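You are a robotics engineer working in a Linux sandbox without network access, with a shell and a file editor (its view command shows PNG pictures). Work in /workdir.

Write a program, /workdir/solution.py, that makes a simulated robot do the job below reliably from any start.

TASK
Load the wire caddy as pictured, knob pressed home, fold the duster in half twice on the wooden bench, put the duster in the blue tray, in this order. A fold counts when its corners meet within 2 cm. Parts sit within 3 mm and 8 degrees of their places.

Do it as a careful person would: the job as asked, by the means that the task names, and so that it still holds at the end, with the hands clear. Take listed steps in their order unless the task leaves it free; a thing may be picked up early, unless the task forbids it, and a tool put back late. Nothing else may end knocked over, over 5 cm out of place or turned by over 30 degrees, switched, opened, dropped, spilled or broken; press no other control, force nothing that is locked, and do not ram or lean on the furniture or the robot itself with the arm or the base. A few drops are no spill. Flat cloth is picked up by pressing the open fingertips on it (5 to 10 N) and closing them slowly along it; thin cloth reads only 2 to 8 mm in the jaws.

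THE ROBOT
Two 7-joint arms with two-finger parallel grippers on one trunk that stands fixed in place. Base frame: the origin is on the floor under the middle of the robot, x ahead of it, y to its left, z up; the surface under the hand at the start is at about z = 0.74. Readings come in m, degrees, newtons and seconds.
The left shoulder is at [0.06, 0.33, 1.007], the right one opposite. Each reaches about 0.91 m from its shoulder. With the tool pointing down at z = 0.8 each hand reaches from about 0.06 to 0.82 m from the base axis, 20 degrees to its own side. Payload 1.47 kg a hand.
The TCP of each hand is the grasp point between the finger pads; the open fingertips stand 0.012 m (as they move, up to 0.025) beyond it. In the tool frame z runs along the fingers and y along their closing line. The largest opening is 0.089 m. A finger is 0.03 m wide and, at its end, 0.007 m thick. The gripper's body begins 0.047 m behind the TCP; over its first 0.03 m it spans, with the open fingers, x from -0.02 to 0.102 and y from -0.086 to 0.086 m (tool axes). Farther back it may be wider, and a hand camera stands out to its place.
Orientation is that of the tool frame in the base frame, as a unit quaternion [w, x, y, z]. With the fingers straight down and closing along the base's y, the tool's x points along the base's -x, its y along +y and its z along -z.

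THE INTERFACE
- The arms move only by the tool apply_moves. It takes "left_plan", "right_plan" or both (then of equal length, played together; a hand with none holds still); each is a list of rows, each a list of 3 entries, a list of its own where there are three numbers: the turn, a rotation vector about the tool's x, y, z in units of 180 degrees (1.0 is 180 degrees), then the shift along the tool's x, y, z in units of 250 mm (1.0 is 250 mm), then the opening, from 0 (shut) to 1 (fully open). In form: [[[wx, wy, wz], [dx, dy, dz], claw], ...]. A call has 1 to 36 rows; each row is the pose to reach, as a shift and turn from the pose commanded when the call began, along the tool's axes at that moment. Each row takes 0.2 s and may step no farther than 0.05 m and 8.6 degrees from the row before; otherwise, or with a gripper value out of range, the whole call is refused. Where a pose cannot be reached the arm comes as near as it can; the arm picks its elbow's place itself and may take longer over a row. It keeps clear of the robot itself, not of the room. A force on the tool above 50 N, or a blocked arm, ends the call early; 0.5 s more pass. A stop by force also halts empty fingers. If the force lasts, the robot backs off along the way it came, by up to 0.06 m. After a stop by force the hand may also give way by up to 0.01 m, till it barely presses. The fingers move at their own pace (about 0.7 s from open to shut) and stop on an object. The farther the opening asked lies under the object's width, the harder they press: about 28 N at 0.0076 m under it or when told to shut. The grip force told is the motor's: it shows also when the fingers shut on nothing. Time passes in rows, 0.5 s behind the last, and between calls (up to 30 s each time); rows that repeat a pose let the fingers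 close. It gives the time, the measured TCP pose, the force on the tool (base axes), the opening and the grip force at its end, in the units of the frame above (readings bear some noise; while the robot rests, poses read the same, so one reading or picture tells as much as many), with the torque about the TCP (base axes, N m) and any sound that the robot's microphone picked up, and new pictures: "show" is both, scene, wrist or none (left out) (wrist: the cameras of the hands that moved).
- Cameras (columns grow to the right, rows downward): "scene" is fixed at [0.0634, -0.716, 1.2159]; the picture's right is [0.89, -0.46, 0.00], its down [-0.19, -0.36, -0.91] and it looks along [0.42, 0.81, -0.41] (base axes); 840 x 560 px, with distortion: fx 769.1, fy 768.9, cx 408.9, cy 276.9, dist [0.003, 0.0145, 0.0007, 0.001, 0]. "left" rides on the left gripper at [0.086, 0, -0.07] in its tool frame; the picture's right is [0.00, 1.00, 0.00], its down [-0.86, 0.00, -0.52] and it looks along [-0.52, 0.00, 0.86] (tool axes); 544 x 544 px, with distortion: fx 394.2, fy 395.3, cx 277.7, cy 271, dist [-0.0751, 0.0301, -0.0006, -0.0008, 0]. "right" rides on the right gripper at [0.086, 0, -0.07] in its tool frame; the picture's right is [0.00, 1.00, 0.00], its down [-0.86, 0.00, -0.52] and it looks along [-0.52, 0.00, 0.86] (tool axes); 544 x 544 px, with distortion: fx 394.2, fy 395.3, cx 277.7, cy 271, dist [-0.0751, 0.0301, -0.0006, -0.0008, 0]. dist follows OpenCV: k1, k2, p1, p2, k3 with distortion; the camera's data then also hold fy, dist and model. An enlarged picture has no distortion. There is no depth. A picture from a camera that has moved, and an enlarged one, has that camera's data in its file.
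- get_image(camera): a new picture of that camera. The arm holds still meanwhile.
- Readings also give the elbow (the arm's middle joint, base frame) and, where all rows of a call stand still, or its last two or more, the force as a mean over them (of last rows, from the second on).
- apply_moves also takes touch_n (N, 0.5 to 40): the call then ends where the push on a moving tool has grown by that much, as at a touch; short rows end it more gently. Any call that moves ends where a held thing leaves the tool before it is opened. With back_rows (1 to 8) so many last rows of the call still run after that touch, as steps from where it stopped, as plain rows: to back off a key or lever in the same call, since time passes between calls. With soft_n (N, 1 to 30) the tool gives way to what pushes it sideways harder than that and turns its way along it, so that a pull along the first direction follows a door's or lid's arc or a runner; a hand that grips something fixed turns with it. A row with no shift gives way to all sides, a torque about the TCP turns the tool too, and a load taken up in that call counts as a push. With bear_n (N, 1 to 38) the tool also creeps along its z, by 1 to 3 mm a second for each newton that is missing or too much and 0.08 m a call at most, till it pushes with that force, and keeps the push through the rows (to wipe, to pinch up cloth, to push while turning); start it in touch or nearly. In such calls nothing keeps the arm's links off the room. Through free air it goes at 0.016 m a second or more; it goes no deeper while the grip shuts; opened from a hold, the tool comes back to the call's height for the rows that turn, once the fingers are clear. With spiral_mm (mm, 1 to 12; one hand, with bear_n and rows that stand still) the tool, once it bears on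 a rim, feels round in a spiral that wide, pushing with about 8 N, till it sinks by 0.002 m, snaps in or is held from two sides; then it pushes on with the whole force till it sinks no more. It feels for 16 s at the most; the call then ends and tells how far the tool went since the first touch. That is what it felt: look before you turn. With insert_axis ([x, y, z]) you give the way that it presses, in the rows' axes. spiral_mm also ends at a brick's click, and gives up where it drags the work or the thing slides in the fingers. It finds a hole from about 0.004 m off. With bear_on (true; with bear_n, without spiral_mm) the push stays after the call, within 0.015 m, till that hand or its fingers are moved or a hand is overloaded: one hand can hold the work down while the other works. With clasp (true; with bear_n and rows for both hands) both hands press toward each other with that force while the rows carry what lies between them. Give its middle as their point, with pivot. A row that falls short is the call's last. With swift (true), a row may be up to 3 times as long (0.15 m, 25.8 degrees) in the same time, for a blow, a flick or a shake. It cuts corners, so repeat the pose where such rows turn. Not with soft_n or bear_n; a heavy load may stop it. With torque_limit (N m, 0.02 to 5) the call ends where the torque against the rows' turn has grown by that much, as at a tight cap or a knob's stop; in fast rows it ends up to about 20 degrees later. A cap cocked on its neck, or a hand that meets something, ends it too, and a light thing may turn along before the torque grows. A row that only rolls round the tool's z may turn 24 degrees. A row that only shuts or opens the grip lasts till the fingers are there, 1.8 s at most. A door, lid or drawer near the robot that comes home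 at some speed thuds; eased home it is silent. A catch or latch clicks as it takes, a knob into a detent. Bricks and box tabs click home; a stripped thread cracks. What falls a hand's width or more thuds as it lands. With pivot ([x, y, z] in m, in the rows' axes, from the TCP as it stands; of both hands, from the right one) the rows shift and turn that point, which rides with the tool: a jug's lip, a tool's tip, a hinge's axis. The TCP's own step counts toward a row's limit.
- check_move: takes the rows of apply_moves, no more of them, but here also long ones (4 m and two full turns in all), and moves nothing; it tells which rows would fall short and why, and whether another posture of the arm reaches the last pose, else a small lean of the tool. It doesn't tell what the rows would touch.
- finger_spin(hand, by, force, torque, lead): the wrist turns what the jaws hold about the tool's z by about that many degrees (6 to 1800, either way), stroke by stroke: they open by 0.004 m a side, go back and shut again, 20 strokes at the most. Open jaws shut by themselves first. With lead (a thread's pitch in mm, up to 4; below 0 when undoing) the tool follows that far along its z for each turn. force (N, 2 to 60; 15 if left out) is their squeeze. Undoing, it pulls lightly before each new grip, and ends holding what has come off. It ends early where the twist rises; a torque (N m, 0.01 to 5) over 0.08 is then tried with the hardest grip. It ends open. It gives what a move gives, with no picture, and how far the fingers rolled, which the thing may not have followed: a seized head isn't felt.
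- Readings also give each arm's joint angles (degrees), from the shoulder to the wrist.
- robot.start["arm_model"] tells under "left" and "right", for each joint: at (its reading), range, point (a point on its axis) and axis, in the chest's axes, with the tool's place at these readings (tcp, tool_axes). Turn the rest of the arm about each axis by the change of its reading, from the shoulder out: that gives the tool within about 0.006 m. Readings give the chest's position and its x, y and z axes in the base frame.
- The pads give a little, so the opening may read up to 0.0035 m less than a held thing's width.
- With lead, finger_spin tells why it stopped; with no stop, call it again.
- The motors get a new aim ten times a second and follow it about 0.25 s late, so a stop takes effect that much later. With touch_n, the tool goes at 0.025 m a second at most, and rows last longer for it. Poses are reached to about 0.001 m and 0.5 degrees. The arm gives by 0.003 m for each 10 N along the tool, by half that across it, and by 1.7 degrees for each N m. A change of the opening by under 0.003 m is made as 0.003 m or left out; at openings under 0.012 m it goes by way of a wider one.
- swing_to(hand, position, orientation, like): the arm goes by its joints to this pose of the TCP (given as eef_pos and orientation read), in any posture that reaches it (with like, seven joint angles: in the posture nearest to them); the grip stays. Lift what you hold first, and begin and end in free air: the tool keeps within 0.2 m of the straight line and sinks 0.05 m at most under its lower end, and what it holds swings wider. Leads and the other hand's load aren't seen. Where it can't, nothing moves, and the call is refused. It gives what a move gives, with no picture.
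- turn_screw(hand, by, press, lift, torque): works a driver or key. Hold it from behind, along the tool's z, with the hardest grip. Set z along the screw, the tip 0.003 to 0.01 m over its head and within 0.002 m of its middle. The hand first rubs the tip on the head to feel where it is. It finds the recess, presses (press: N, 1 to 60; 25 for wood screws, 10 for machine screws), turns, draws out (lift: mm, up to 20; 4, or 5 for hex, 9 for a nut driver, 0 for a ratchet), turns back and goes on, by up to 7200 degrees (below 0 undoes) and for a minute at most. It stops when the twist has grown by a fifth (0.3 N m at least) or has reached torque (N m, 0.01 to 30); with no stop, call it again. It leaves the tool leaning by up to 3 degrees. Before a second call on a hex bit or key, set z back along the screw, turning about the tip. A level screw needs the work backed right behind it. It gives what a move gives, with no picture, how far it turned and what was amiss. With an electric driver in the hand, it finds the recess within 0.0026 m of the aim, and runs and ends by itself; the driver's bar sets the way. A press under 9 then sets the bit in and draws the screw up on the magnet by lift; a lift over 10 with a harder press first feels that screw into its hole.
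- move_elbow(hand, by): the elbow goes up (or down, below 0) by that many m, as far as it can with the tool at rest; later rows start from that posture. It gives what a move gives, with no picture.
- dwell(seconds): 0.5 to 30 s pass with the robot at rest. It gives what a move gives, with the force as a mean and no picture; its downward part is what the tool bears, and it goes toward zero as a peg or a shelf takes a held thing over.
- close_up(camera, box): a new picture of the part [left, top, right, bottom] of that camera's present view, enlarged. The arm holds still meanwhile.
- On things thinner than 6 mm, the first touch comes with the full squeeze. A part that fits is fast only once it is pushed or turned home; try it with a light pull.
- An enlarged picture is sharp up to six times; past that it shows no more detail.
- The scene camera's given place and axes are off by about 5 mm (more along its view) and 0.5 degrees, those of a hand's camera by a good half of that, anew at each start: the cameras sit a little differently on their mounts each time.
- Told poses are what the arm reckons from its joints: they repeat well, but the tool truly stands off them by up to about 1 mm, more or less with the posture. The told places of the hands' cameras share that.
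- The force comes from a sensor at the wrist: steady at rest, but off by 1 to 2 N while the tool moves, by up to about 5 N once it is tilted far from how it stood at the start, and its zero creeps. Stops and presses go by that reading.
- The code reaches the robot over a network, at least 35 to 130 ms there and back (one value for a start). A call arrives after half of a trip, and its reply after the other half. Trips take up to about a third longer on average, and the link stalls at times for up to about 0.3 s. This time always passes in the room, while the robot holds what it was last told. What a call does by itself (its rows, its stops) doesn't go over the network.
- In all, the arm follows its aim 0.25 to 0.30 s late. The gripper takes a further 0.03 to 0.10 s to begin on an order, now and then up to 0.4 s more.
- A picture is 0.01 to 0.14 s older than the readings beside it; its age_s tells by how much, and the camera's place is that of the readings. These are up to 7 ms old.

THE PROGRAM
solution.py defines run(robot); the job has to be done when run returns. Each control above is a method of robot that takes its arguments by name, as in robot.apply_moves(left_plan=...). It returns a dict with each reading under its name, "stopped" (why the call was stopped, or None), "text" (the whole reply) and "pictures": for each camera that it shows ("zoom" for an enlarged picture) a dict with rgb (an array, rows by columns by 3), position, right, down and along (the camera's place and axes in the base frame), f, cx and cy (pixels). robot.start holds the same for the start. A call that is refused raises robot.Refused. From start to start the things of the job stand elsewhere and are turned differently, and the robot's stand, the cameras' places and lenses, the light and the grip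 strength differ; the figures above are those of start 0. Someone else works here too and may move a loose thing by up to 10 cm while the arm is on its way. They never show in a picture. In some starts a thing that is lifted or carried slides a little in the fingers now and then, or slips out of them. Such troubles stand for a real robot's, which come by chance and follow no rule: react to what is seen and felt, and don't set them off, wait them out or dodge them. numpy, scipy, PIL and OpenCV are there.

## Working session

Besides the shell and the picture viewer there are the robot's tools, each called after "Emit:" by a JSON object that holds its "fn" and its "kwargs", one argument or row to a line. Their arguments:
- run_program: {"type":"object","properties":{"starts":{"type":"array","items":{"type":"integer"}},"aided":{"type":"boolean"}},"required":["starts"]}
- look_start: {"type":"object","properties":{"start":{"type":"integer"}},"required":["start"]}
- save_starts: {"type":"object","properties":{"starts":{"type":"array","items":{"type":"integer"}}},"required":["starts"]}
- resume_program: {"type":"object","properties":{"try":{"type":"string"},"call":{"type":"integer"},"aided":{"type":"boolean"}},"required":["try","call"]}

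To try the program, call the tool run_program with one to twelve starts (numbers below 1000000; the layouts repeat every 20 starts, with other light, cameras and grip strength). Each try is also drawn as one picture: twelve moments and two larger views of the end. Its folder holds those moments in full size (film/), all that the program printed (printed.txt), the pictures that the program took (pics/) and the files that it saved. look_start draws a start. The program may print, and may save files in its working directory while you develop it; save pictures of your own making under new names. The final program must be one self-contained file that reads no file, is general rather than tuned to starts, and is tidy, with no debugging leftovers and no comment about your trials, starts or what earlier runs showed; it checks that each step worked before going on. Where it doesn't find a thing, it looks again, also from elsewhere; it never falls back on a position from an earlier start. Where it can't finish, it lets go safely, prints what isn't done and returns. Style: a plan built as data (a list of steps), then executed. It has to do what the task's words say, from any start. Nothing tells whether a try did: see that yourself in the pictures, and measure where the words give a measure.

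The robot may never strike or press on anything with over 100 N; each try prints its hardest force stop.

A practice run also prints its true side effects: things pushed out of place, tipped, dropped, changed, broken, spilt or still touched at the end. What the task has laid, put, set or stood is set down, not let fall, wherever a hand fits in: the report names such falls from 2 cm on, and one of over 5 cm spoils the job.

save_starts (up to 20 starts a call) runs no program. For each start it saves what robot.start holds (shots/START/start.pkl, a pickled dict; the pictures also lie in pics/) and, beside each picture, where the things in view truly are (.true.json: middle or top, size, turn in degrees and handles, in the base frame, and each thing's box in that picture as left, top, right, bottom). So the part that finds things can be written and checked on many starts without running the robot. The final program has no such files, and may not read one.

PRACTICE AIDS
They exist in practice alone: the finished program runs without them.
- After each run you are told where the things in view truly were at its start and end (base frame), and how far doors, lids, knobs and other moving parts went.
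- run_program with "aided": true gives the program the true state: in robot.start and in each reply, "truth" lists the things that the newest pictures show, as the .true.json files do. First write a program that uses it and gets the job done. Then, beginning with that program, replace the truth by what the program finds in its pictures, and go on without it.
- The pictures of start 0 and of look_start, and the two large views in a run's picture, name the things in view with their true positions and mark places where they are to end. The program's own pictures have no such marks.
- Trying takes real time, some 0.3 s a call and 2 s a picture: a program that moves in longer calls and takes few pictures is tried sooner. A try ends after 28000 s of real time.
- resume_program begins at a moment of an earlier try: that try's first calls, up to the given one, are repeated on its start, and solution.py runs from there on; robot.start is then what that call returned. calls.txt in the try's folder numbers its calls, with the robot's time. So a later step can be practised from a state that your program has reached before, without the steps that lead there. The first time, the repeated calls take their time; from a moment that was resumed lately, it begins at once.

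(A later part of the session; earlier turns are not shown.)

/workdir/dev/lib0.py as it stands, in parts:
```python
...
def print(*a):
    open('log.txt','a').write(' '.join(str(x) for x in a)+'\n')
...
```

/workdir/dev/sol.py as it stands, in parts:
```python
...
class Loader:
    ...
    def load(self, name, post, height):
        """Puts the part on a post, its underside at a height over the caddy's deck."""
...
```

```bash
cd /workdir/dev && python3 - <<'E'
import json,glob,numpy as np
for s in range(20):
    T={}
    for f in glob.glob(f'/workdir/shots/{s}/pics/*.true.json'):
        J=json.load(open(f)); J=J if isinstance(J,list) else J.get('things',J)
        for t in J: T.setdefault(t['name'],t)
    g=lambda n:np.int32(np.round(np.array(T[n].get('centre',T[n].get('top')))[:2]*1000)).tolist() if n in T else None
    d=T.get('duster')
    print(s,'board',g('wire caddy board'),'tray',g('blue tray'),T.get('blue tray',{}).get('yaw'),'leaf',g('wire caddy leaflet'),'dust',d and [[round(c*1000) for c in p] for p in d['own_corners']])
print(T.keys())
E
awk '/STEP duster spread/{p=1} p' /workdir/runs/014_start47/log.txt | cut -c1-200 | head -70
```

```text
0 board [440, 445] tray [390, -197] -88.0 leaf [725, 152] dust [[400, 165, 743], [442, 83, 743], [553, 69, 743], [481, 300, 746]]
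1 board [440, 345] tray [398, -299] -88.0 leaf None dust [[400, 65, 743], [442, -17, 743], [553, -31, 743], [481, 200, 746]]
2 board [540, 445] tray [508, -215] -90.0 leaf [824, 125] dust [[500, 165, 743], [542, 83, 743], [653, 69, 743], [581, 300, 746]]
3 board [540, 395] tray [481, -267] -93.0 leaf None dust [[500, 115, 743], [542, 33, 743], [653, 19, 743], [581, 250, 746]]
4 board [490, 345] tray None None leaf [771, 66] dust [[450, 65, 743], [492, -17, 743], [603, -31, 743], [531, 200, 746]]
5 board [540, 295] tray [494, -341] -97.0 leaf None dust [[500, 15, 743], [542, -67, 743], [654, -81, 743], [581, 150, 746]]
6 board [440, 445] tray [383, -193] -92.0 leaf [716, 169] dust [[400, 165, 743], [442, 83, 743], [553, 69, 743], [481, 300, 746]]
7 board [590, 445] tray [544, -212] -94.0 leaf [859, 175] dust [[550, 165, 743], [592, 83, 743], [704, 68, 743], [627, 282, 762]]
8 board [490, 445] tray [442, -215] -101.0 leaf None dust [[450, 165, 743], [492, 83, 743], [603, 69, 743], [531, 300, 746]]
9 board [490, 295] tray [436, -347] -90.0 leaf [773, -9] dust [[450, 15, 743], [492, -67, 743], [604, -81, 743], [531, 150, 746]]
10 board [440, 395] tray None None leaf [714, 116] dust [[397, 146, 743], [443, 68, 743], [548, 47, 746], [481, 271, 769]]
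11 board [540, 295] tray None None leaf [810, 15] dust [[500, 15, 743], [542, -67, 743], [653, -81, 743], [581, 150, 746]]
12 board [540, 395] tray [489, -250] -94.0 leaf [808, 140] dust [[500, 115, 743], [542, 33, 743], [653, 19, 743], [581, 250, 746]]
13 board [490, 395] tray [441, -257] -87.0 leaf None dust [[450, 115, 743], [492, 33, 743], [603, 19, 743], [531, 250, 746]]
14 board [490, 345] tray [422, -308] -90.0 leaf None dust [[450, 65, 743], [492, -17, 743], [603, -31, 743], [531, 200, 746]]
15 board [440, 295] tray [398, -336] -82.0 leaf [712, 73] dust [[400, 15, 743], [442, -67, 743], [553, -81, 743], [481, 150, 746]]
16 board [440, 295] tray [404, -377] -90.0 leaf [717, 6] dust [[400, 15, 743], [442, -67, 743], [553, -81, 743], [481, 150, 746]]
17 board [490, 395] tray [445, -254] -90.0 leaf None dust [[450, 115, 743], [492, 33, 743], [603, 19, 743], [531, 250, 746]]
18 board [490, 395] tray None None leaf None dust [[450, 115, 743], [492, 33, 743], [603, 19, 743], [531, 250, 746]]
19 board [540, 445] tray [490, -195] -97.0 leaf [811, 156] dust [[500, 165, 743], [542, 83, 743], [653, 69, 743], [581, 300, 746]]
dict_keys(['wire reel', 'top bar', 'knob', 'duster', 'wooden bench', 'blue tray', 'wire caddy board', 'wire caddy leaflet', 'wire caddy', 'red plug'])
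 242.3 === STEP duster spread flat real 572
 246.1    mv l <330.9 469.7 1022.3 y-150 l0.3,0.3> F[0.2, 0.1, -0.3] w88.8  
 247.5    mv r <493.8 -193.8 1096.4 y180 l-0.2,-21.3> F[0.0, -0.4, -0.3] w88.8  
 247.5   V33 right TRUE [[550, 165, 743], [592, 83, 743], [704, 68, 743], [631, 297, 752]] 0.44 0.801
 247.5 find_tray [0.5499, -0.1941] -> (540.9 -209.1 744.0 h-4.0 l0.0,0.0)
 251.3    mv r <330.5 -469.6 1019.1 y170 l0.2,0.1> F[-0.1, -0.2, 0.0] w88.8  
 254.7    mv l <512.4 110.5 1096.3 y-180 l-0.2,-21.3> F[-0.2, 0.1, -1.0] w88.8  
 254.7   V34 left TRUE [[550, 165, 743], [592, 83, 743], [704, 68, 743], [631, 297, 752]] 0.44 0.801
 254.7 see -> Cloth (622.6 169.4 0.0 h18.9 l0.0,0.0) size [190. 243.] sides [ 98. 150. 215. 159.] area 0.0318 cr 0.100
 254.7 is_block Cloth (622.6 169.4 0.0 h18.9 l0.0,0.0) size [190. 243.] sides [ 98. 150. 215. 159.] area 0.0318 cr 0.100 [0.269 0.269] -> False
 258.7    mv l <688.0 86.0 831.9 y147 l3.3,-2.3> F[0.1, 0.0, -0.1] w39.6  
 258.7   V35 left TRUE [[550, 165, 743], [592, 83, 743], [704, 68, 743], [631, 297, 752]] 0.44 0.801
 258.7 shows_in V35 -> True
 259.8    mv l <688.1 88.8 795.0 y147 l3.4,-2.0> F[0.3, 0.0, 0.3] w39.6  
 261.4    mv l <687.8 87.3 771.4 y147 l3.4,-2.0> F[0.1, 0.2, 0.1] w39.6 {'touch_n': 7} 
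 261.4 come_down -> None
 269.0    fg l <699.1 99.8 767.3 y147 l3.4,-2.7> F[-1.9, -1.0, 7.4] w6.4 {'bear_n': 7} 
 269.0 pinch -> None
 271.2    mv l <641.5 1.8 768.1 y147 l3.6,-2.4> F[-0.4, 0.8, 3.7] w6.4  
 271.2      OFF left <642.2 -0.4 771.3 y147 l3.4,-2.7> [-122.5 -62.1 135.7 70.2 38.9 62.4 -20.5] 
 272.8    fg l <641.1 1.7 766.6 y147 l3.6,-2.0> F[-0.5, -0.7, 2.1] w36.4  
 276.0    mv l <638.5 -1.2 899.4 y147 l3.5,-2.0> F[-0.1, 0.2, -0.2] w36.4  
 276.0 drag -> True
 277.9    mv l <511.7 110.2 1093.9 y180 l-0.1,-21.1> F[-0.3, -0.2, -1.0] w88.8  
 277.9   V36 left TRUE [[557, 166, 743], [557, 60, 743], [658, -20, 757], [694, 233, 756]] 0.48 0.796
 277.9 see -> Cloth (615.9 112.8 0.0 h-4.2 l0.0,0.0) size [176. 264.] sides [131.  77. 261. 186.] area 0.0355 cr 0.076
 277.9 is_block Cloth (615.9 112.8 0.0 h-4.2 l0.0,0.0) size [176. 264.] sides [131.  77. 261. 186.] area 0.0355 cr 0.076 [0.269 0.269] -> False
 283.7    mv r <660.7 2.9 832.4 y69 l1.5,3.7> F[0.1, -0.3, 0.2] w39.6 l <694.8 213.9 834.9 y-84 l-0.3,3.6> F[0.4, 0.1, 0.3] w39.6  
 283.7      OFF right <663.2 1.7 830.9 y68 l1.5,3.7> [29.4 56.3 -2.9 53.6 5.7 72.7 137.5] 
 283.7      OFF left <692.7 214.2 830.9 y-84 l-0.4,4.0> [-137.6 -60.2 122.7 69.5 48.8 78.2 83.3] 
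 283.7   V37 right TRUE [[557, 166, 743], [557, 60, 743], [658, -20, 757], [694, 233, 756]] 0.48 0.796
 283.7 shows_in V37 -> True
 283.7   V38 left TRUE [[557, 166, 743], [557, 60, 743], [658, -20, 757], [694, 233, 756]] 0.48 0.796
 283.7 shows_in V38 -> True
 285.7    mv r <662.9 1.1 794.7 y68 l1.6,3.8> F[-0.1, -0.2, 0.2] w39.6 l <692.2 214.5 795.2 y-84 l-0.4,4.0> F[0.2, 0.2, 0.2] w39.6  
 287.3    mv r <662.7 1.9 770.3 y68 l1.6,3.8> F[-0.2, -0.4, 0.2] w39.6 l <692.7 213.9 771.0 y-84 l-0.3,4.1> F[0.0, 0.1, 0.3] w39.6 {'touch_n': 7} 
 287.3 come_down -> None
 294.9    fg r <649.0 8.7 767.2 y68 l1.7,3.4> F[1.2, -1.3, 7.4] w6.8 l <677.0 212.1 767.5 y-85 l-0.2,3.6> F[0.8, -0.4, 6.9] w4.0 {'bear_n': 7} 
 294.9 pinch -> None
 299.4    mv r <445.3 5.7 1009.4 y90 l-0.2,0.4> F[-0.1, -0.2, 0.1] w4.4 l <446.1 212.9 1010.5 y-90 l-0.3,0.3> F[-0.1, 0.0, -0.3] w4.0  
 299.4      OFF right <446.9 4.9 1015.0 y90 l0.0,0.0> [39.9 7 1.2 101.4 -0.1 72.1 131.1] 
 299.4      OFF left <446.9 212.9 1015.0 y-90 l0.0,0.0> [-61.8 -38.5 61.9 122.1 34 80.7 78] 
 304.5    mv r <677.1 5.2 778.0 y90 l-0.2,-0.1> F[-0.4, -0.1, 0.0] w4.4 l <677.2 213.2 776.4 y-90 l0.2,-0.1> F[0.1, 0.1, 0.1] w4.0  
 306.1    fg r <677.1 5.0 777.7 y90 l-0.2,0.0> F[0.0, -0.1, 0.0] w36.4 l <677.0 213.3 776.3 y-90 l0.2,-0.0> F[0.1, 0.0, -0.1] w36.0  
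 308.3    mv r <677.2 4.3 899.4 y90 l-0.2,-0.1> F[0.0, -0.2, -0.2] w36.4 l <677.4 213.7 900.4 y-90 l0.2,-0.1> F[0.1, 0.3, -0.3] w36.0  
 308.3 lay_out -> None
 312.2    mv r <330.1 -470.3 1019.0 y170 l0.2,-0.1> F[0.1, 0.0, 0.4] w36.4  
 315.4    mv l <512.2 108.7 1097.1 y-180 l-0.2,-21.2> F[0.0, -0.2, -1.0] w88.4  
 315.4   V39 left TRUE [[446, 243, 743], [485, -18, 743], [699, -21, 748], [703, 235, 750]] 0.9 0.766
 315.4 see -> Cloth (579.3 113.9 0.0 h1.8 l0.0,0.0) size [261. 281.] sides [257. 241. 264. 280.] area 0.0663 cr 0.000
 315.4 is_block Cloth (579.3 113.9 0.0 h1.8 l0.0,0.0) size [261. 281.] sides [257. 241. 264. 280.] area 0.0663 cr 0.000 [0.269 0.269] -> False
 318.5    mv l <331.1 471.8 1021.6 y-150 l0.2,0.2> F[0.3, 0.2, -0.2] w88.4  
 322.5    mv r <677.3 -16.7 828.6 y180 l3.8,-0.0> F[-0.3, -0.3, -0.4] w40.4  
 322.5   V40 right TRUE [[446, 243, 743], [485, -18, 743], [699, -21, 748], [703, 235, 750]] 0.9 0.766
 322.5 shows_in V40 -> True
 323.6    mv r <675.6 -14.7 797.0 y-180 l4.2,0.2> F[0.0, -0.2, 0.2] w40.4  
 325.4    mv r <676.6 -15.6 770.9 y-180 l3.9,-0.1> F[-0.1, 0.3, -0.1] w40.4 {'touch_n': 7} 
 325.4 come_down -> None
 328.2    fg r <678.5 1.4 766.9 y180 l4.0,-0.5> F[-1.0, -2.5, 7.4] w4.8 {'bear_n': 7} 
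 328.2 pinch -> None
 329.8    mv r <625.0 -6.6 767.3 y-180 l3.9,-0.2> F[0.1, 0.0, 3.0] w4.8  
 329.8      OFF right <626.2 -8.0 770.9 y180 l4.0,-0.5> [30.3 47.4 -1.9 81.7 6.2 49 25] 
 331.4    fg r <624.2 -7.8 766.6 y-180 l4.0,-0.3> F[0.1, -0.8, 1.8] w35.6  
 333.8    mv r <624.7 -10.5 899.0 y180 l4.0,-0.3> F[-0.1, 0.0, -0.3] w35.6  
 333.8 drag -> True
 337.2    mv r <331.0 -470.9 1022.2 y170 l-0.1,0.4> F[0.2, -0.1, 0.0] w35.6  
 340.0    mv l <513.6 109.2 1096.7 y-180 l0.0,-21.3> F[-0.2, 0.3, -0.9] w88.4  
 340.0   V41 left TRUE [[444, 243, 743], [485, -16, 743], [656, -32, 744], [704, 225, 750]] 0.87 0.766
 340.0 see -> Cloth (565.5 105.6 0.0 h-4.0 l0.0,0.0) size [265. 278.] sides [261. 206. 264. 269.] area 0.0631 cr 0.010
 340.0 is_block Cloth (565.5 105.6 0.0 h-4.0 l0.0,0.0) size [265. 278.] sides [261. 206. 264. 269.] area 0.0631 cr 0.010 [0.269 0.269] -> False
```

```bash
cd /workdir/dev && awk '/STEP duster spread/{p=1} p' /workdir/runs/014_start47/log.txt | cut -c1-210 | tail -n +71 | grep -E "OFF|!!|see ->|STEP|lay_out|drag|TRUE" | head -60
```

```text
 344.8   V42 right TRUE [[444, 243, 743], [485, -16, 743], [656, -32, 744], [704, 225, 750]] 0.87 0.766
 344.8   V43 left TRUE [[444, 243, 743], [485, -16, 743], [656, -32, 744], [704, 225, 750]] 0.87 0.766
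 359.1      OFF right <446.9 4.9 1015.0 y90 l0.0,0.0> [37.8 7.3 3.4 101 -0.4 72.4 131.4] 
 359.1      OFF left <446.9 212.9 1015.0 y-90 l0.0,0.0> [-59.2 -36.6 61 122.6 31.9 79.2 79.8] 
 368.7 lay_out -> None
 377.0   V44 left TRUE [[436, 245, 743], [437, -24, 744], [700, -20, 746], [701, 238, 750]] 0.99 0.75
 377.0 see -> Cloth (568.0 110.3 0.0 h-0.1 l0.0,0.0) size [274. 273.] sides [271. 268. 265. 272.] area 0.0724 cr 0.000
 377.0 === STEP duster folded once real 962
 377.0   V45 left TRUE [[436, 245, 743], [437, -24, 744], [700, -20, 746], [701, 238, 750]] 0.99 0.75
 377.0 see -> Cloth (568.2 110.4 0.0 h-0.3 l0.0,0.0) size [273. 273.] sides [270. 268. 265. 272.] area 0.0724 cr 0.000
 382.5      OFF left <698.6 210.4 830.9 y-90 l0.0,4.0> [-140.6 -56.8 122.7 61.5 44.7 86.1 80.7] 
 382.5      OFF right <695.6 10.4 830.9 y90 l0.0,4.0> [27.3 64.1 -2.8 27.5 4 91.6 112.2] 
 384.0      OFF left <698.6 210.4 830.9 y-90 l0.0,4.0> [-139.9 -58 123.2 63.9 45.6 83.4 79.9] 
 384.0      OFF right <695.6 10.4 830.9 y90 l0.0,4.0> [27.4 67 -2.6 24.9 3.8 91.5 113.6] 
 384.0 !! come_down SETBACK the left hand does not reach the duster
 384.0 !! FAILED Setback('the left hand does not reach the duster')
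 384.0 === STEP duster folded once real 974
 385.0      OFF right <330.0 -470.0 1020.0 y170 l0.0,0.0> [27.2 69.8 -2.1 18.2 3.4 95.1 113.8] 
 388.4   V46 left TRUE [[436, 245, 743], [437, -24, 744], [700, -20, 746], [701, 238, 750]] 0.99 0.75
 388.4 see -> Cloth (568.2 110.2 0.0 h-0.3 l0.0,0.0) size [273. 273.] sides [269. 267. 265. 272.] area 0.0722 cr 0.000
 390.2      OFF left <697.8 209.7 830.9 y-90 l0.0,4.0> [-76.6 11.3 107.9 108.6 -22 61.8 53.4] 
 390.2      OFF right <695.8 10.4 830.9 y90 l0.0,4.0> [27.3 67.8 -2.1 21.5 3.4 93.8 113.8] 
 392.4      OFF left <697.8 209.7 830.9 y-90 l0.0,4.0> [-106.3 -26.9 113.9 101 26.3 61 45.6] 
 392.4      OFF right <695.8 10.4 830.9 y90 l0.0,4.0> [27 70.2 0.5 20.9 1.2 91.9 115.6] 
 392.4 !! come_down SETBACK the left hand does not reach the duster
 392.4 !! FAILED Setback('the left hand does not reach the duster')
 392.4 === STEP duster folded once real 989
 394.0      OFF right <330.0 -470.0 1020.0 y170 l0.0,0.0> [26.8 66.2 0.9 26.9 0.8 89.9 115.7] 
 396.6   V47 left TRUE [[436, 245, 743], [437, -24, 744], [700, -20, 746], [701, 238, 750]] 0.99 0.75
 396.6 see -> Cloth (568.2 110.2 0.0 h0.0 l0.0,0.0) size [272. 272.] sides [270. 268. 264. 272.] area 0.0721 cr 0.000
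 398.8      OFF left <697.8 209.1 830.9 y-90 l0.0,4.0> [-44.1 -17.6 63.8 111.6 10.4 58.6 24.6] 
 398.8      OFF right <695.7 9.7 830.9 y90 l0.0,4.0> [26.9 67 1.2 23 0.6 92.6 115.8] 
 399.9      OFF left <697.8 209.1 830.9 y-90 l0.0,4.0> [-71.7 -5.6 93 109.7 -0.1 56.2 44.3] 
 399.9      OFF right <695.7 9.7 830.9 y90 l0.0,4.0> [26.9 69.6 1 19.3 0.7 93.7 115.8] 
 399.9 !! come_down SETBACK the left hand does not reach the duster
 399.9 !! FAILED Setback('the left hand does not reach the duster')
 399.9 === STEP duster folded once real 1002
 401.6      OFF right <330.0 -470.0 1020.0 y170 l0.0,0.0> [26.7 62.1 1.3 31.5 0.5 88.7 115.8] 
 403.6   V48 left TRUE [[436, 245, 743], [437, -24, 744], [700, -20, 746], [701, 238, 750]] 0.99 0.75
 403.6 see -> Cloth (568.3 110.3 0.0 h-0.1 l0.0,0.0) size [272. 273.] sides [270. 268. 264. 272.] area 0.0722 cr 0.000
 407.0      OFF left <697.8 209.6 830.9 y-90 l0.0,4.0> [-69.3 -5.6 90 108 0.2 57.9 43.7] 
 407.0      OFF right <696.0 9.7 830.9 y90 l0.0,4.0> [26.8 66.7 1.7 23 0.1 92.5 116] 
 408.8      OFF left <697.8 209.6 830.9 y-90 l0.0,4.0> [-97.8 -21.1 108.8 103.7 20 59.8 42.7] 
 408.8      OFF right <696.0 9.7 830.9 y90 l0.0,4.0> [27 70.1 1.5 18 0.2 94.1 116.5] 
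 408.8 !! come_down SETBACK the left hand does not reach the duster
 408.8 !! FAILED Setback('the left hand does not reach the duster')
 408.8 === STEP duster folded once real 1015
 410.4      OFF right <330.0 -470.0 1020.0 y170 l0.0,0.0> [26.7 64.6 2.1 26.8 -0.3 90.9 116.6] 
 412.8   V49 left TRUE [[436, 245, 743], [437, -24, 744], [700, -20, 746], [701, 238, 750]] 0.99 0.75
 412.8 see -> Cloth (568.3 110.3 0.0 h-0.0 l0.0,0.0) size [272. 272.] sides [270. 268. 264. 271.] area 0.0721 cr 0.000
 415.8      OFF left <697.9 209.4 830.9 y-90 l0.0,4.0> [-51.4 -12.6 71.3 110.1 6.7 58 33.6] 
 415.8      OFF right <695.9 9.5 830.9 y90 l0.0,4.0> [26.8 68.3 2.1 19.8 -0.3 94.2 116.6] 
 418.0      OFF left <697.9 209.4 830.9 y-90 l0.0,4.0> [-97.9 -20.9 109.5 104.8 19.8 58.4 42.9] 
 418.0      OFF right <695.9 9.5 830.9 y90 l0.0,4.0> [27 71.1 2.1 17.1 -0.4 94 116.7] 
 418.0 !! come_down SETBACK the left hand does not reach the duster
 418.0 !! FAILED Setback('the left hand does not reach the duster')
 418.0 === STEP duster folded once real 1031
 419.2      OFF right <330.0 -470.0 1020.0 y170 l0.0,0.0> [26.9 69.5 2.1 19.2 -0.3 93.6 116.7] 
 420.8   V50 left TRUE [[436, 245, 743], [437, -24, 744], [700, -20, 746], [701, 238, 750]] 0.99 0.75
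 420.8 see -> Cloth (567.1 110.1 0.0 h-0.3 l0.0,0.0) size [272. 273.] sides [269. 268. 264. 271.] area 0.0721 cr 0.000
```

```bash
cd /workdir/dev && for s in 41 44 45 46 50; do echo == $s; awk '/STEP duster spread/{p=1} p' /workdir/runs/014_start$s/log.txt | cut -c1-170 | grep -E "!!|see ->|STEP|lay_out|drag" | head -22; done
```

```text
== 41
 320.0 === STEP duster spread flat real 716
 330.3 see -> Cloth (470.6 69.6 0.0 h18.9 l0.0,0.0) size [190. 243.] sides [ 98. 152. 212. 159.] area 0.0317 cr 0.100
 355.9 drag -> True
 363.4 see -> Cloth (461.4 11.6 0.0 h-1.4 l0.0,0.0) size [166. 259.] sides [138.  56. 221. 159.] area 0.0314 cr 0.098
 393.1 lay_out -> None
 399.4 see -> Cloth (415.5 17.7 0.0 h0.1 l0.0,0.0) size [272. 273.] sides [266. 267. 264. 270.] area 0.0716 cr 0.000
 399.4 === STEP duster folded once real 941
 399.4 see -> Cloth (415.3 17.3 0.0 h0.2 l0.0,0.0) size [272. 272.] sides [268. 268. 263. 270.] area 0.0716 cr 0.000
 427.2 === STEP duster folded twice real 1045
 453.7 === STEP duster in the tray real 1125
 487.4 === STEP duster seen folded in the tray, hands clear real 1268
== 44
 229.8 === STEP duster spread flat real 524
 239.8 see -> Cloth (520.6 70.9 0.0 h19.1 l0.0,0.0) size [190. 243.] sides [ 96. 146. 215. 156.] area 0.0317 cr 0.092
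 265.4 drag -> True
 272.8 see -> Cloth (514.2 10.7 0.0 h0.8 l0.0,0.0) size [166. 259.] sides [141.  56. 210. 163.] area 0.0312 cr 0.104
 278.3 !! come_down SETBACK the duster is no longer where it was
 278.3 !! FAILED Setback('the duster is no longer where it was')
 278.3 === STEP duster spread flat real 631
 286.7 see -> Cloth (512.2 11.7 0.0 h0.0 l0.0,0.0) size [166. 260.] sides [142.  57. 218. 164.] area 0.0318 cr 0.101
 292.2 !! come_down SETBACK the duster is no longer where it was
 292.2 !! FAILED Setback('the duster is no longer where it was')
 292.2 === STEP duster spread flat real 652
 300.6 see -> Cloth (510.5 19.1 0.0 h8.5 l0.0,0.0) size [154. 233.] sides [105.  35. 179. 130.] area 0.0201 cr 0.100
 300.6 see -> Cloth (512.0 11.7 0.0 h0.0 l0.0,0.0) size [167. 261.] sides [141.  56. 217. 160.] area 0.0314 cr 0.100
 306.6 !! come_down SETBACK the duster is no longer where it was
 306.6 !! FAILED Setback('the duster is no longer where it was')
 306.6 === STEP duster spread flat real 674
 314.3 see -> Cloth (513.5 10.9 0.0 h1.2 l0.0,0.0) size [168. 259.] sides [144.  57. 210. 165.] area 0.0317 cr 0.099
 319.3 !! come_down SETBACK the duster is no longer where it was
 319.3 !! FAILED Setback('the duster is no longer where it was')
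 319.3 === STEP duster spread flat real 693
 327.1 see -> Cloth (511.8 11.9 0.0 h0.0 l0.0,0.0) size [167. 260.] sides [142.  57. 218. 162.] area 0.0318 cr 0.102
 332.1 !! come_down SETBACK the duster is no longer where it was
== 45
 253.7 === STEP duster spread flat real 586
 263.6 see -> Cloth (571.9 20.2 0.0 h19.5 l0.0,0.0) size [191. 244.] sides [ 97. 152. 216. 158.] area 0.0321 cr 0.095
 283.9 drag -> True
 290.8 see -> Cloth (564.6 -38.1 0.0 h1.4 l0.0,0.0) size [167. 260.] sides [141.  55. 209. 165.] area 0.0315 cr 0.107
 295.8 !! come_down SETBACK the duster is no longer where it was
 295.8 !! FAILED Setback('the duster is no longer where it was')
 295.8 === STEP duster spread flat real 676
 303.5 see -> Cloth (563.8 -38.6 0.0 h1.6 l0.0,0.0) size [168. 260.] sides [142.  55. 210. 166.] area 0.0319 cr 0.110
 308.4 !! come_down SETBACK the duster is no longer where it was
 308.4 !! FAILED Setback('the duster is no longer where it was')
 308.4 === STEP duster spread flat real 696
 316.1 see -> Cloth (563.8 -37.9 0.0 h1.8 l0.0,0.0) size [169. 259.] sides [144.  57. 208. 166.] area 0.0319 cr 0.108
 321.0 !! come_down SETBACK the duster is no longer where it was
 321.0 !! FAILED Setback('the duster is no longer where it was')
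 321.0 === STEP duster spread flat real 716
 328.9 see -> Cloth (564.6 -38.7 0.0 h2.0 l0.0,0.0) size [169. 259.] sides [144.  57. 207. 166.] area 0.0319 cr 0.108
 334.0 !! come_down SETBACK the duster is no longer where it was
 334.0 !! FAILED Setback('the duster is no longer where it was')
 334.0 === STEP duster spread flat real 737
 341.9 see -> Cloth (563.0 -38.1 0.0 h1.4 l0.0,0.0) size [169. 260.] sides [142.  55. 211. 164.] area 0.0319 cr 0.112
 346.9 !! come_down SETBACK the duster is no longer where it was
 346.9 !! FAILED Setback('the duster is no longer where it was')
== 46
 294.5 === STEP duster spread flat real 659
 304.5 see -> Cloth (472.6 169.4 0.0 h18.9 l0.0,0.0) size [190. 243.] sides [ 98. 151. 214. 158.] area 0.0318 cr 0.098
 326.2 drag -> True
 330.0 see -> Cloth (463.9 113.2 0.0 h0.0 l0.0,0.0) size [165. 260.] sides [139.  55. 216. 158.] area 0.0309 cr 0.123
 359.4 lay_out -> None
 365.7 see -> Cloth (417.8 119.5 0.0 h-0.5 l0.0,0.0) size [272. 272.] sides [268. 268. 264. 271.] area 0.0719 cr 0.000
 365.7 === STEP duster folded once real 874
 365.7 see -> Cloth (417.3 119.4 0.0 h-0.7 l0.0,0.0) size [272. 273.] sides [269. 268. 265. 272.] area 0.0720 cr 0.000
 391.5 === STEP duster folded twice real 966
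 416.8 === STEP duster in the tray real 1037
 448.6 === STEP duster seen folded in the tray, hands clear real 1169
 450.4 !! check_tray SETBACK the duster has not stayed folded
 450.4 !! FAILED Undone('the duster has not stayed folded')
 450.4 === STEP duster in the tray real 1174
 477.2 === STEP duster seen folded in the tray, hands clear real 1318
== 50
 269.4 === STEP duster spread flat real 634
 280.4 see -> Cloth (470.8 150.1 0.0 h16.4 l0.0,0.0) size [187. 244.] sides [100. 147. 213. 176.] area 0.0333 cr 0.083
 304.6 drag -> True
 308.6 see -> Cloth (465.5 62.2 0.0 h-9.7 l0.0,0.0) size [176. 265.] sides [152.  64. 230. 165.] area 0.0345 cr 0.065
 337.7 lay_out -> None
 344.7 see -> Cloth (418.6 63.7 0.0 h-0.2 l0.0,0.0) size [273. 274.] sides [269. 269. 266. 272.] area 0.0725 cr 0.000
 344.7 === STEP duster folded once real 849
 344.7 see -> Cloth (418.3 63.1 0.0 h-0.4 l0.0,0.0) size [272. 274.] sides [269. 269. 266. 272.] area 0.0725 cr 0.000
 373.2 === STEP duster folded twice real 957
 398.1 === STEP duster in the tray real 1027
 432.4 === STEP duster seen folded in the tray, hands clear real 1174
```

```bash
cd /workdir/dev && grep -E "^ *(382.5|384.0|385.0|390.2|392.4|394.0) +mv" /workdir/runs/014_start47/log.txt | cut -c1-260; python3 - <<'E'
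import pickle,numpy as np
S=pickle.load(open('/workdir/shots/0/start.pkl','rb'))
m=S['arm_model']['right']
print(m.keys() if isinstance(m,dict) else type(m))
for k,v in m.items():
    if isinstance(v,list) and isinstance(v[0],dict):
        for j in v: print(j)
    else: print(k,v)
E
grep -n "fall short\|short" /workdir/runs/014_start47/calls.txt | head -5
```

```text
 382.5    mv l <698.2 209.4 899.5 y-90 l-0.1,4.0> F[0.2, 0.1, 0.2] w40.0 r <676.9 -13.5 906.1 y94 l0.0,3.4> F[-0.1, -0.1, 0.2] w40.0   right hand out of reach, approached as f:row 15 (row 15: the arm is stretched; short by 0.031 m and 4.0 degrees)
 384.0    mv l <698.5 209.7 876.4 y-90 l-0.1,4.0> F[0.0, 0.2, 0.1] w40.0 r <678.4 -9.5 888.7 y93 l-0.2,3.6> F[0.2, 0.0, 0.0] w40.0   right hand out of reach, approached as f:row 1 (row 1: the arm is stretched; short by 0.01 m and 0.0 degrees)
 385.0    mv r <677.3 -10.3 897.4 y93 l-0.1,3.6> F[-0.1, -0.2, 0.2] w40.0   right hand out of reach, approached as f:row 1 (row 1: the arm is stretched; short by 0.017 m and 0.0 degrees)
 390.2    mv l <543.6 125.9 1064.1 y-165 l0.2,-16.7> F[-0.2, 0.1, -0.8] w40.4 r <676.8 -9.4 900.1 y93 l-0.1,3.6> F[-0.2, -0.3, 0.1] w40.0   right hand out of reach, approached as f:row 3 (row 3: the arm is stretched; short by 0.005 m and 0.0 degrees)
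 392.4    mv l <604.7 160.2 971.1 y-135 l-0.1,-8.4> F[-0.1, 0.1, -0.3] w40.4 r <680.5 -5.3 877.4 y92 l0.1,3.4> F[0.0, -0.1, 0.2] w40.0   right hand out of reach, approached as f:row 4 (row 4: the arm is stretched; short by 0.008 m and 0.0 degrees)
 394.0    mv r <678.9 -5.7 885.8 y92 l0.1,3.4> F[-0.1, -0.1, 0.2] w40.0   right hand out of reach, approached as f:row 1 (row 1: the arm is stretched; short by 0.021 m and 0.0 degrees)
dict_keys(['at', 'range', 'point', 'axis', 'slides', 'tcp', 'tool_axes'])
at [42.2, 18.12, 4.35, 82.19, -1.36, 79.84, -133.51]
range [[-175.0, 175.0], [-116.0, 118.0], [-175.0, 175.0], [-3.0, 181.0], [-175.0, 175.0], [-95.0, 178.0], [-175.0, 175.0]]
point [[0.06, -0.33, 0.0], [0.06, -0.33, 0.0], [0.1275, -0.2688, 0.2785], [0.1617, -0.2324, 0.2622], [0.4042, 0.0211, 0.2774], [0.4042, 0.0211, 0.2774], [0.4563, 0.0762, 0.1802]]
axis [[0.0, 0.0, 1.0], [-0.6717, 0.7409, 0.0], [0.2305, 0.2089, 0.9504], [-0.7232, 0.6902, 0.0236], [0.6763, 0.7147, -0.1782], [-0.7263, 0.6874, 0.0003], [-0.0015, -0.0011, -1.0]]
slides [False, False, False, False, False, False, False]
tcp [0.4561, 0.0761, 0.0304]
tool_axes [[-1.0, -0.0016, 0.0015], [-0.0016, 1.0, -0.0011], [-0.0015, -0.0011, -1.0]]
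```

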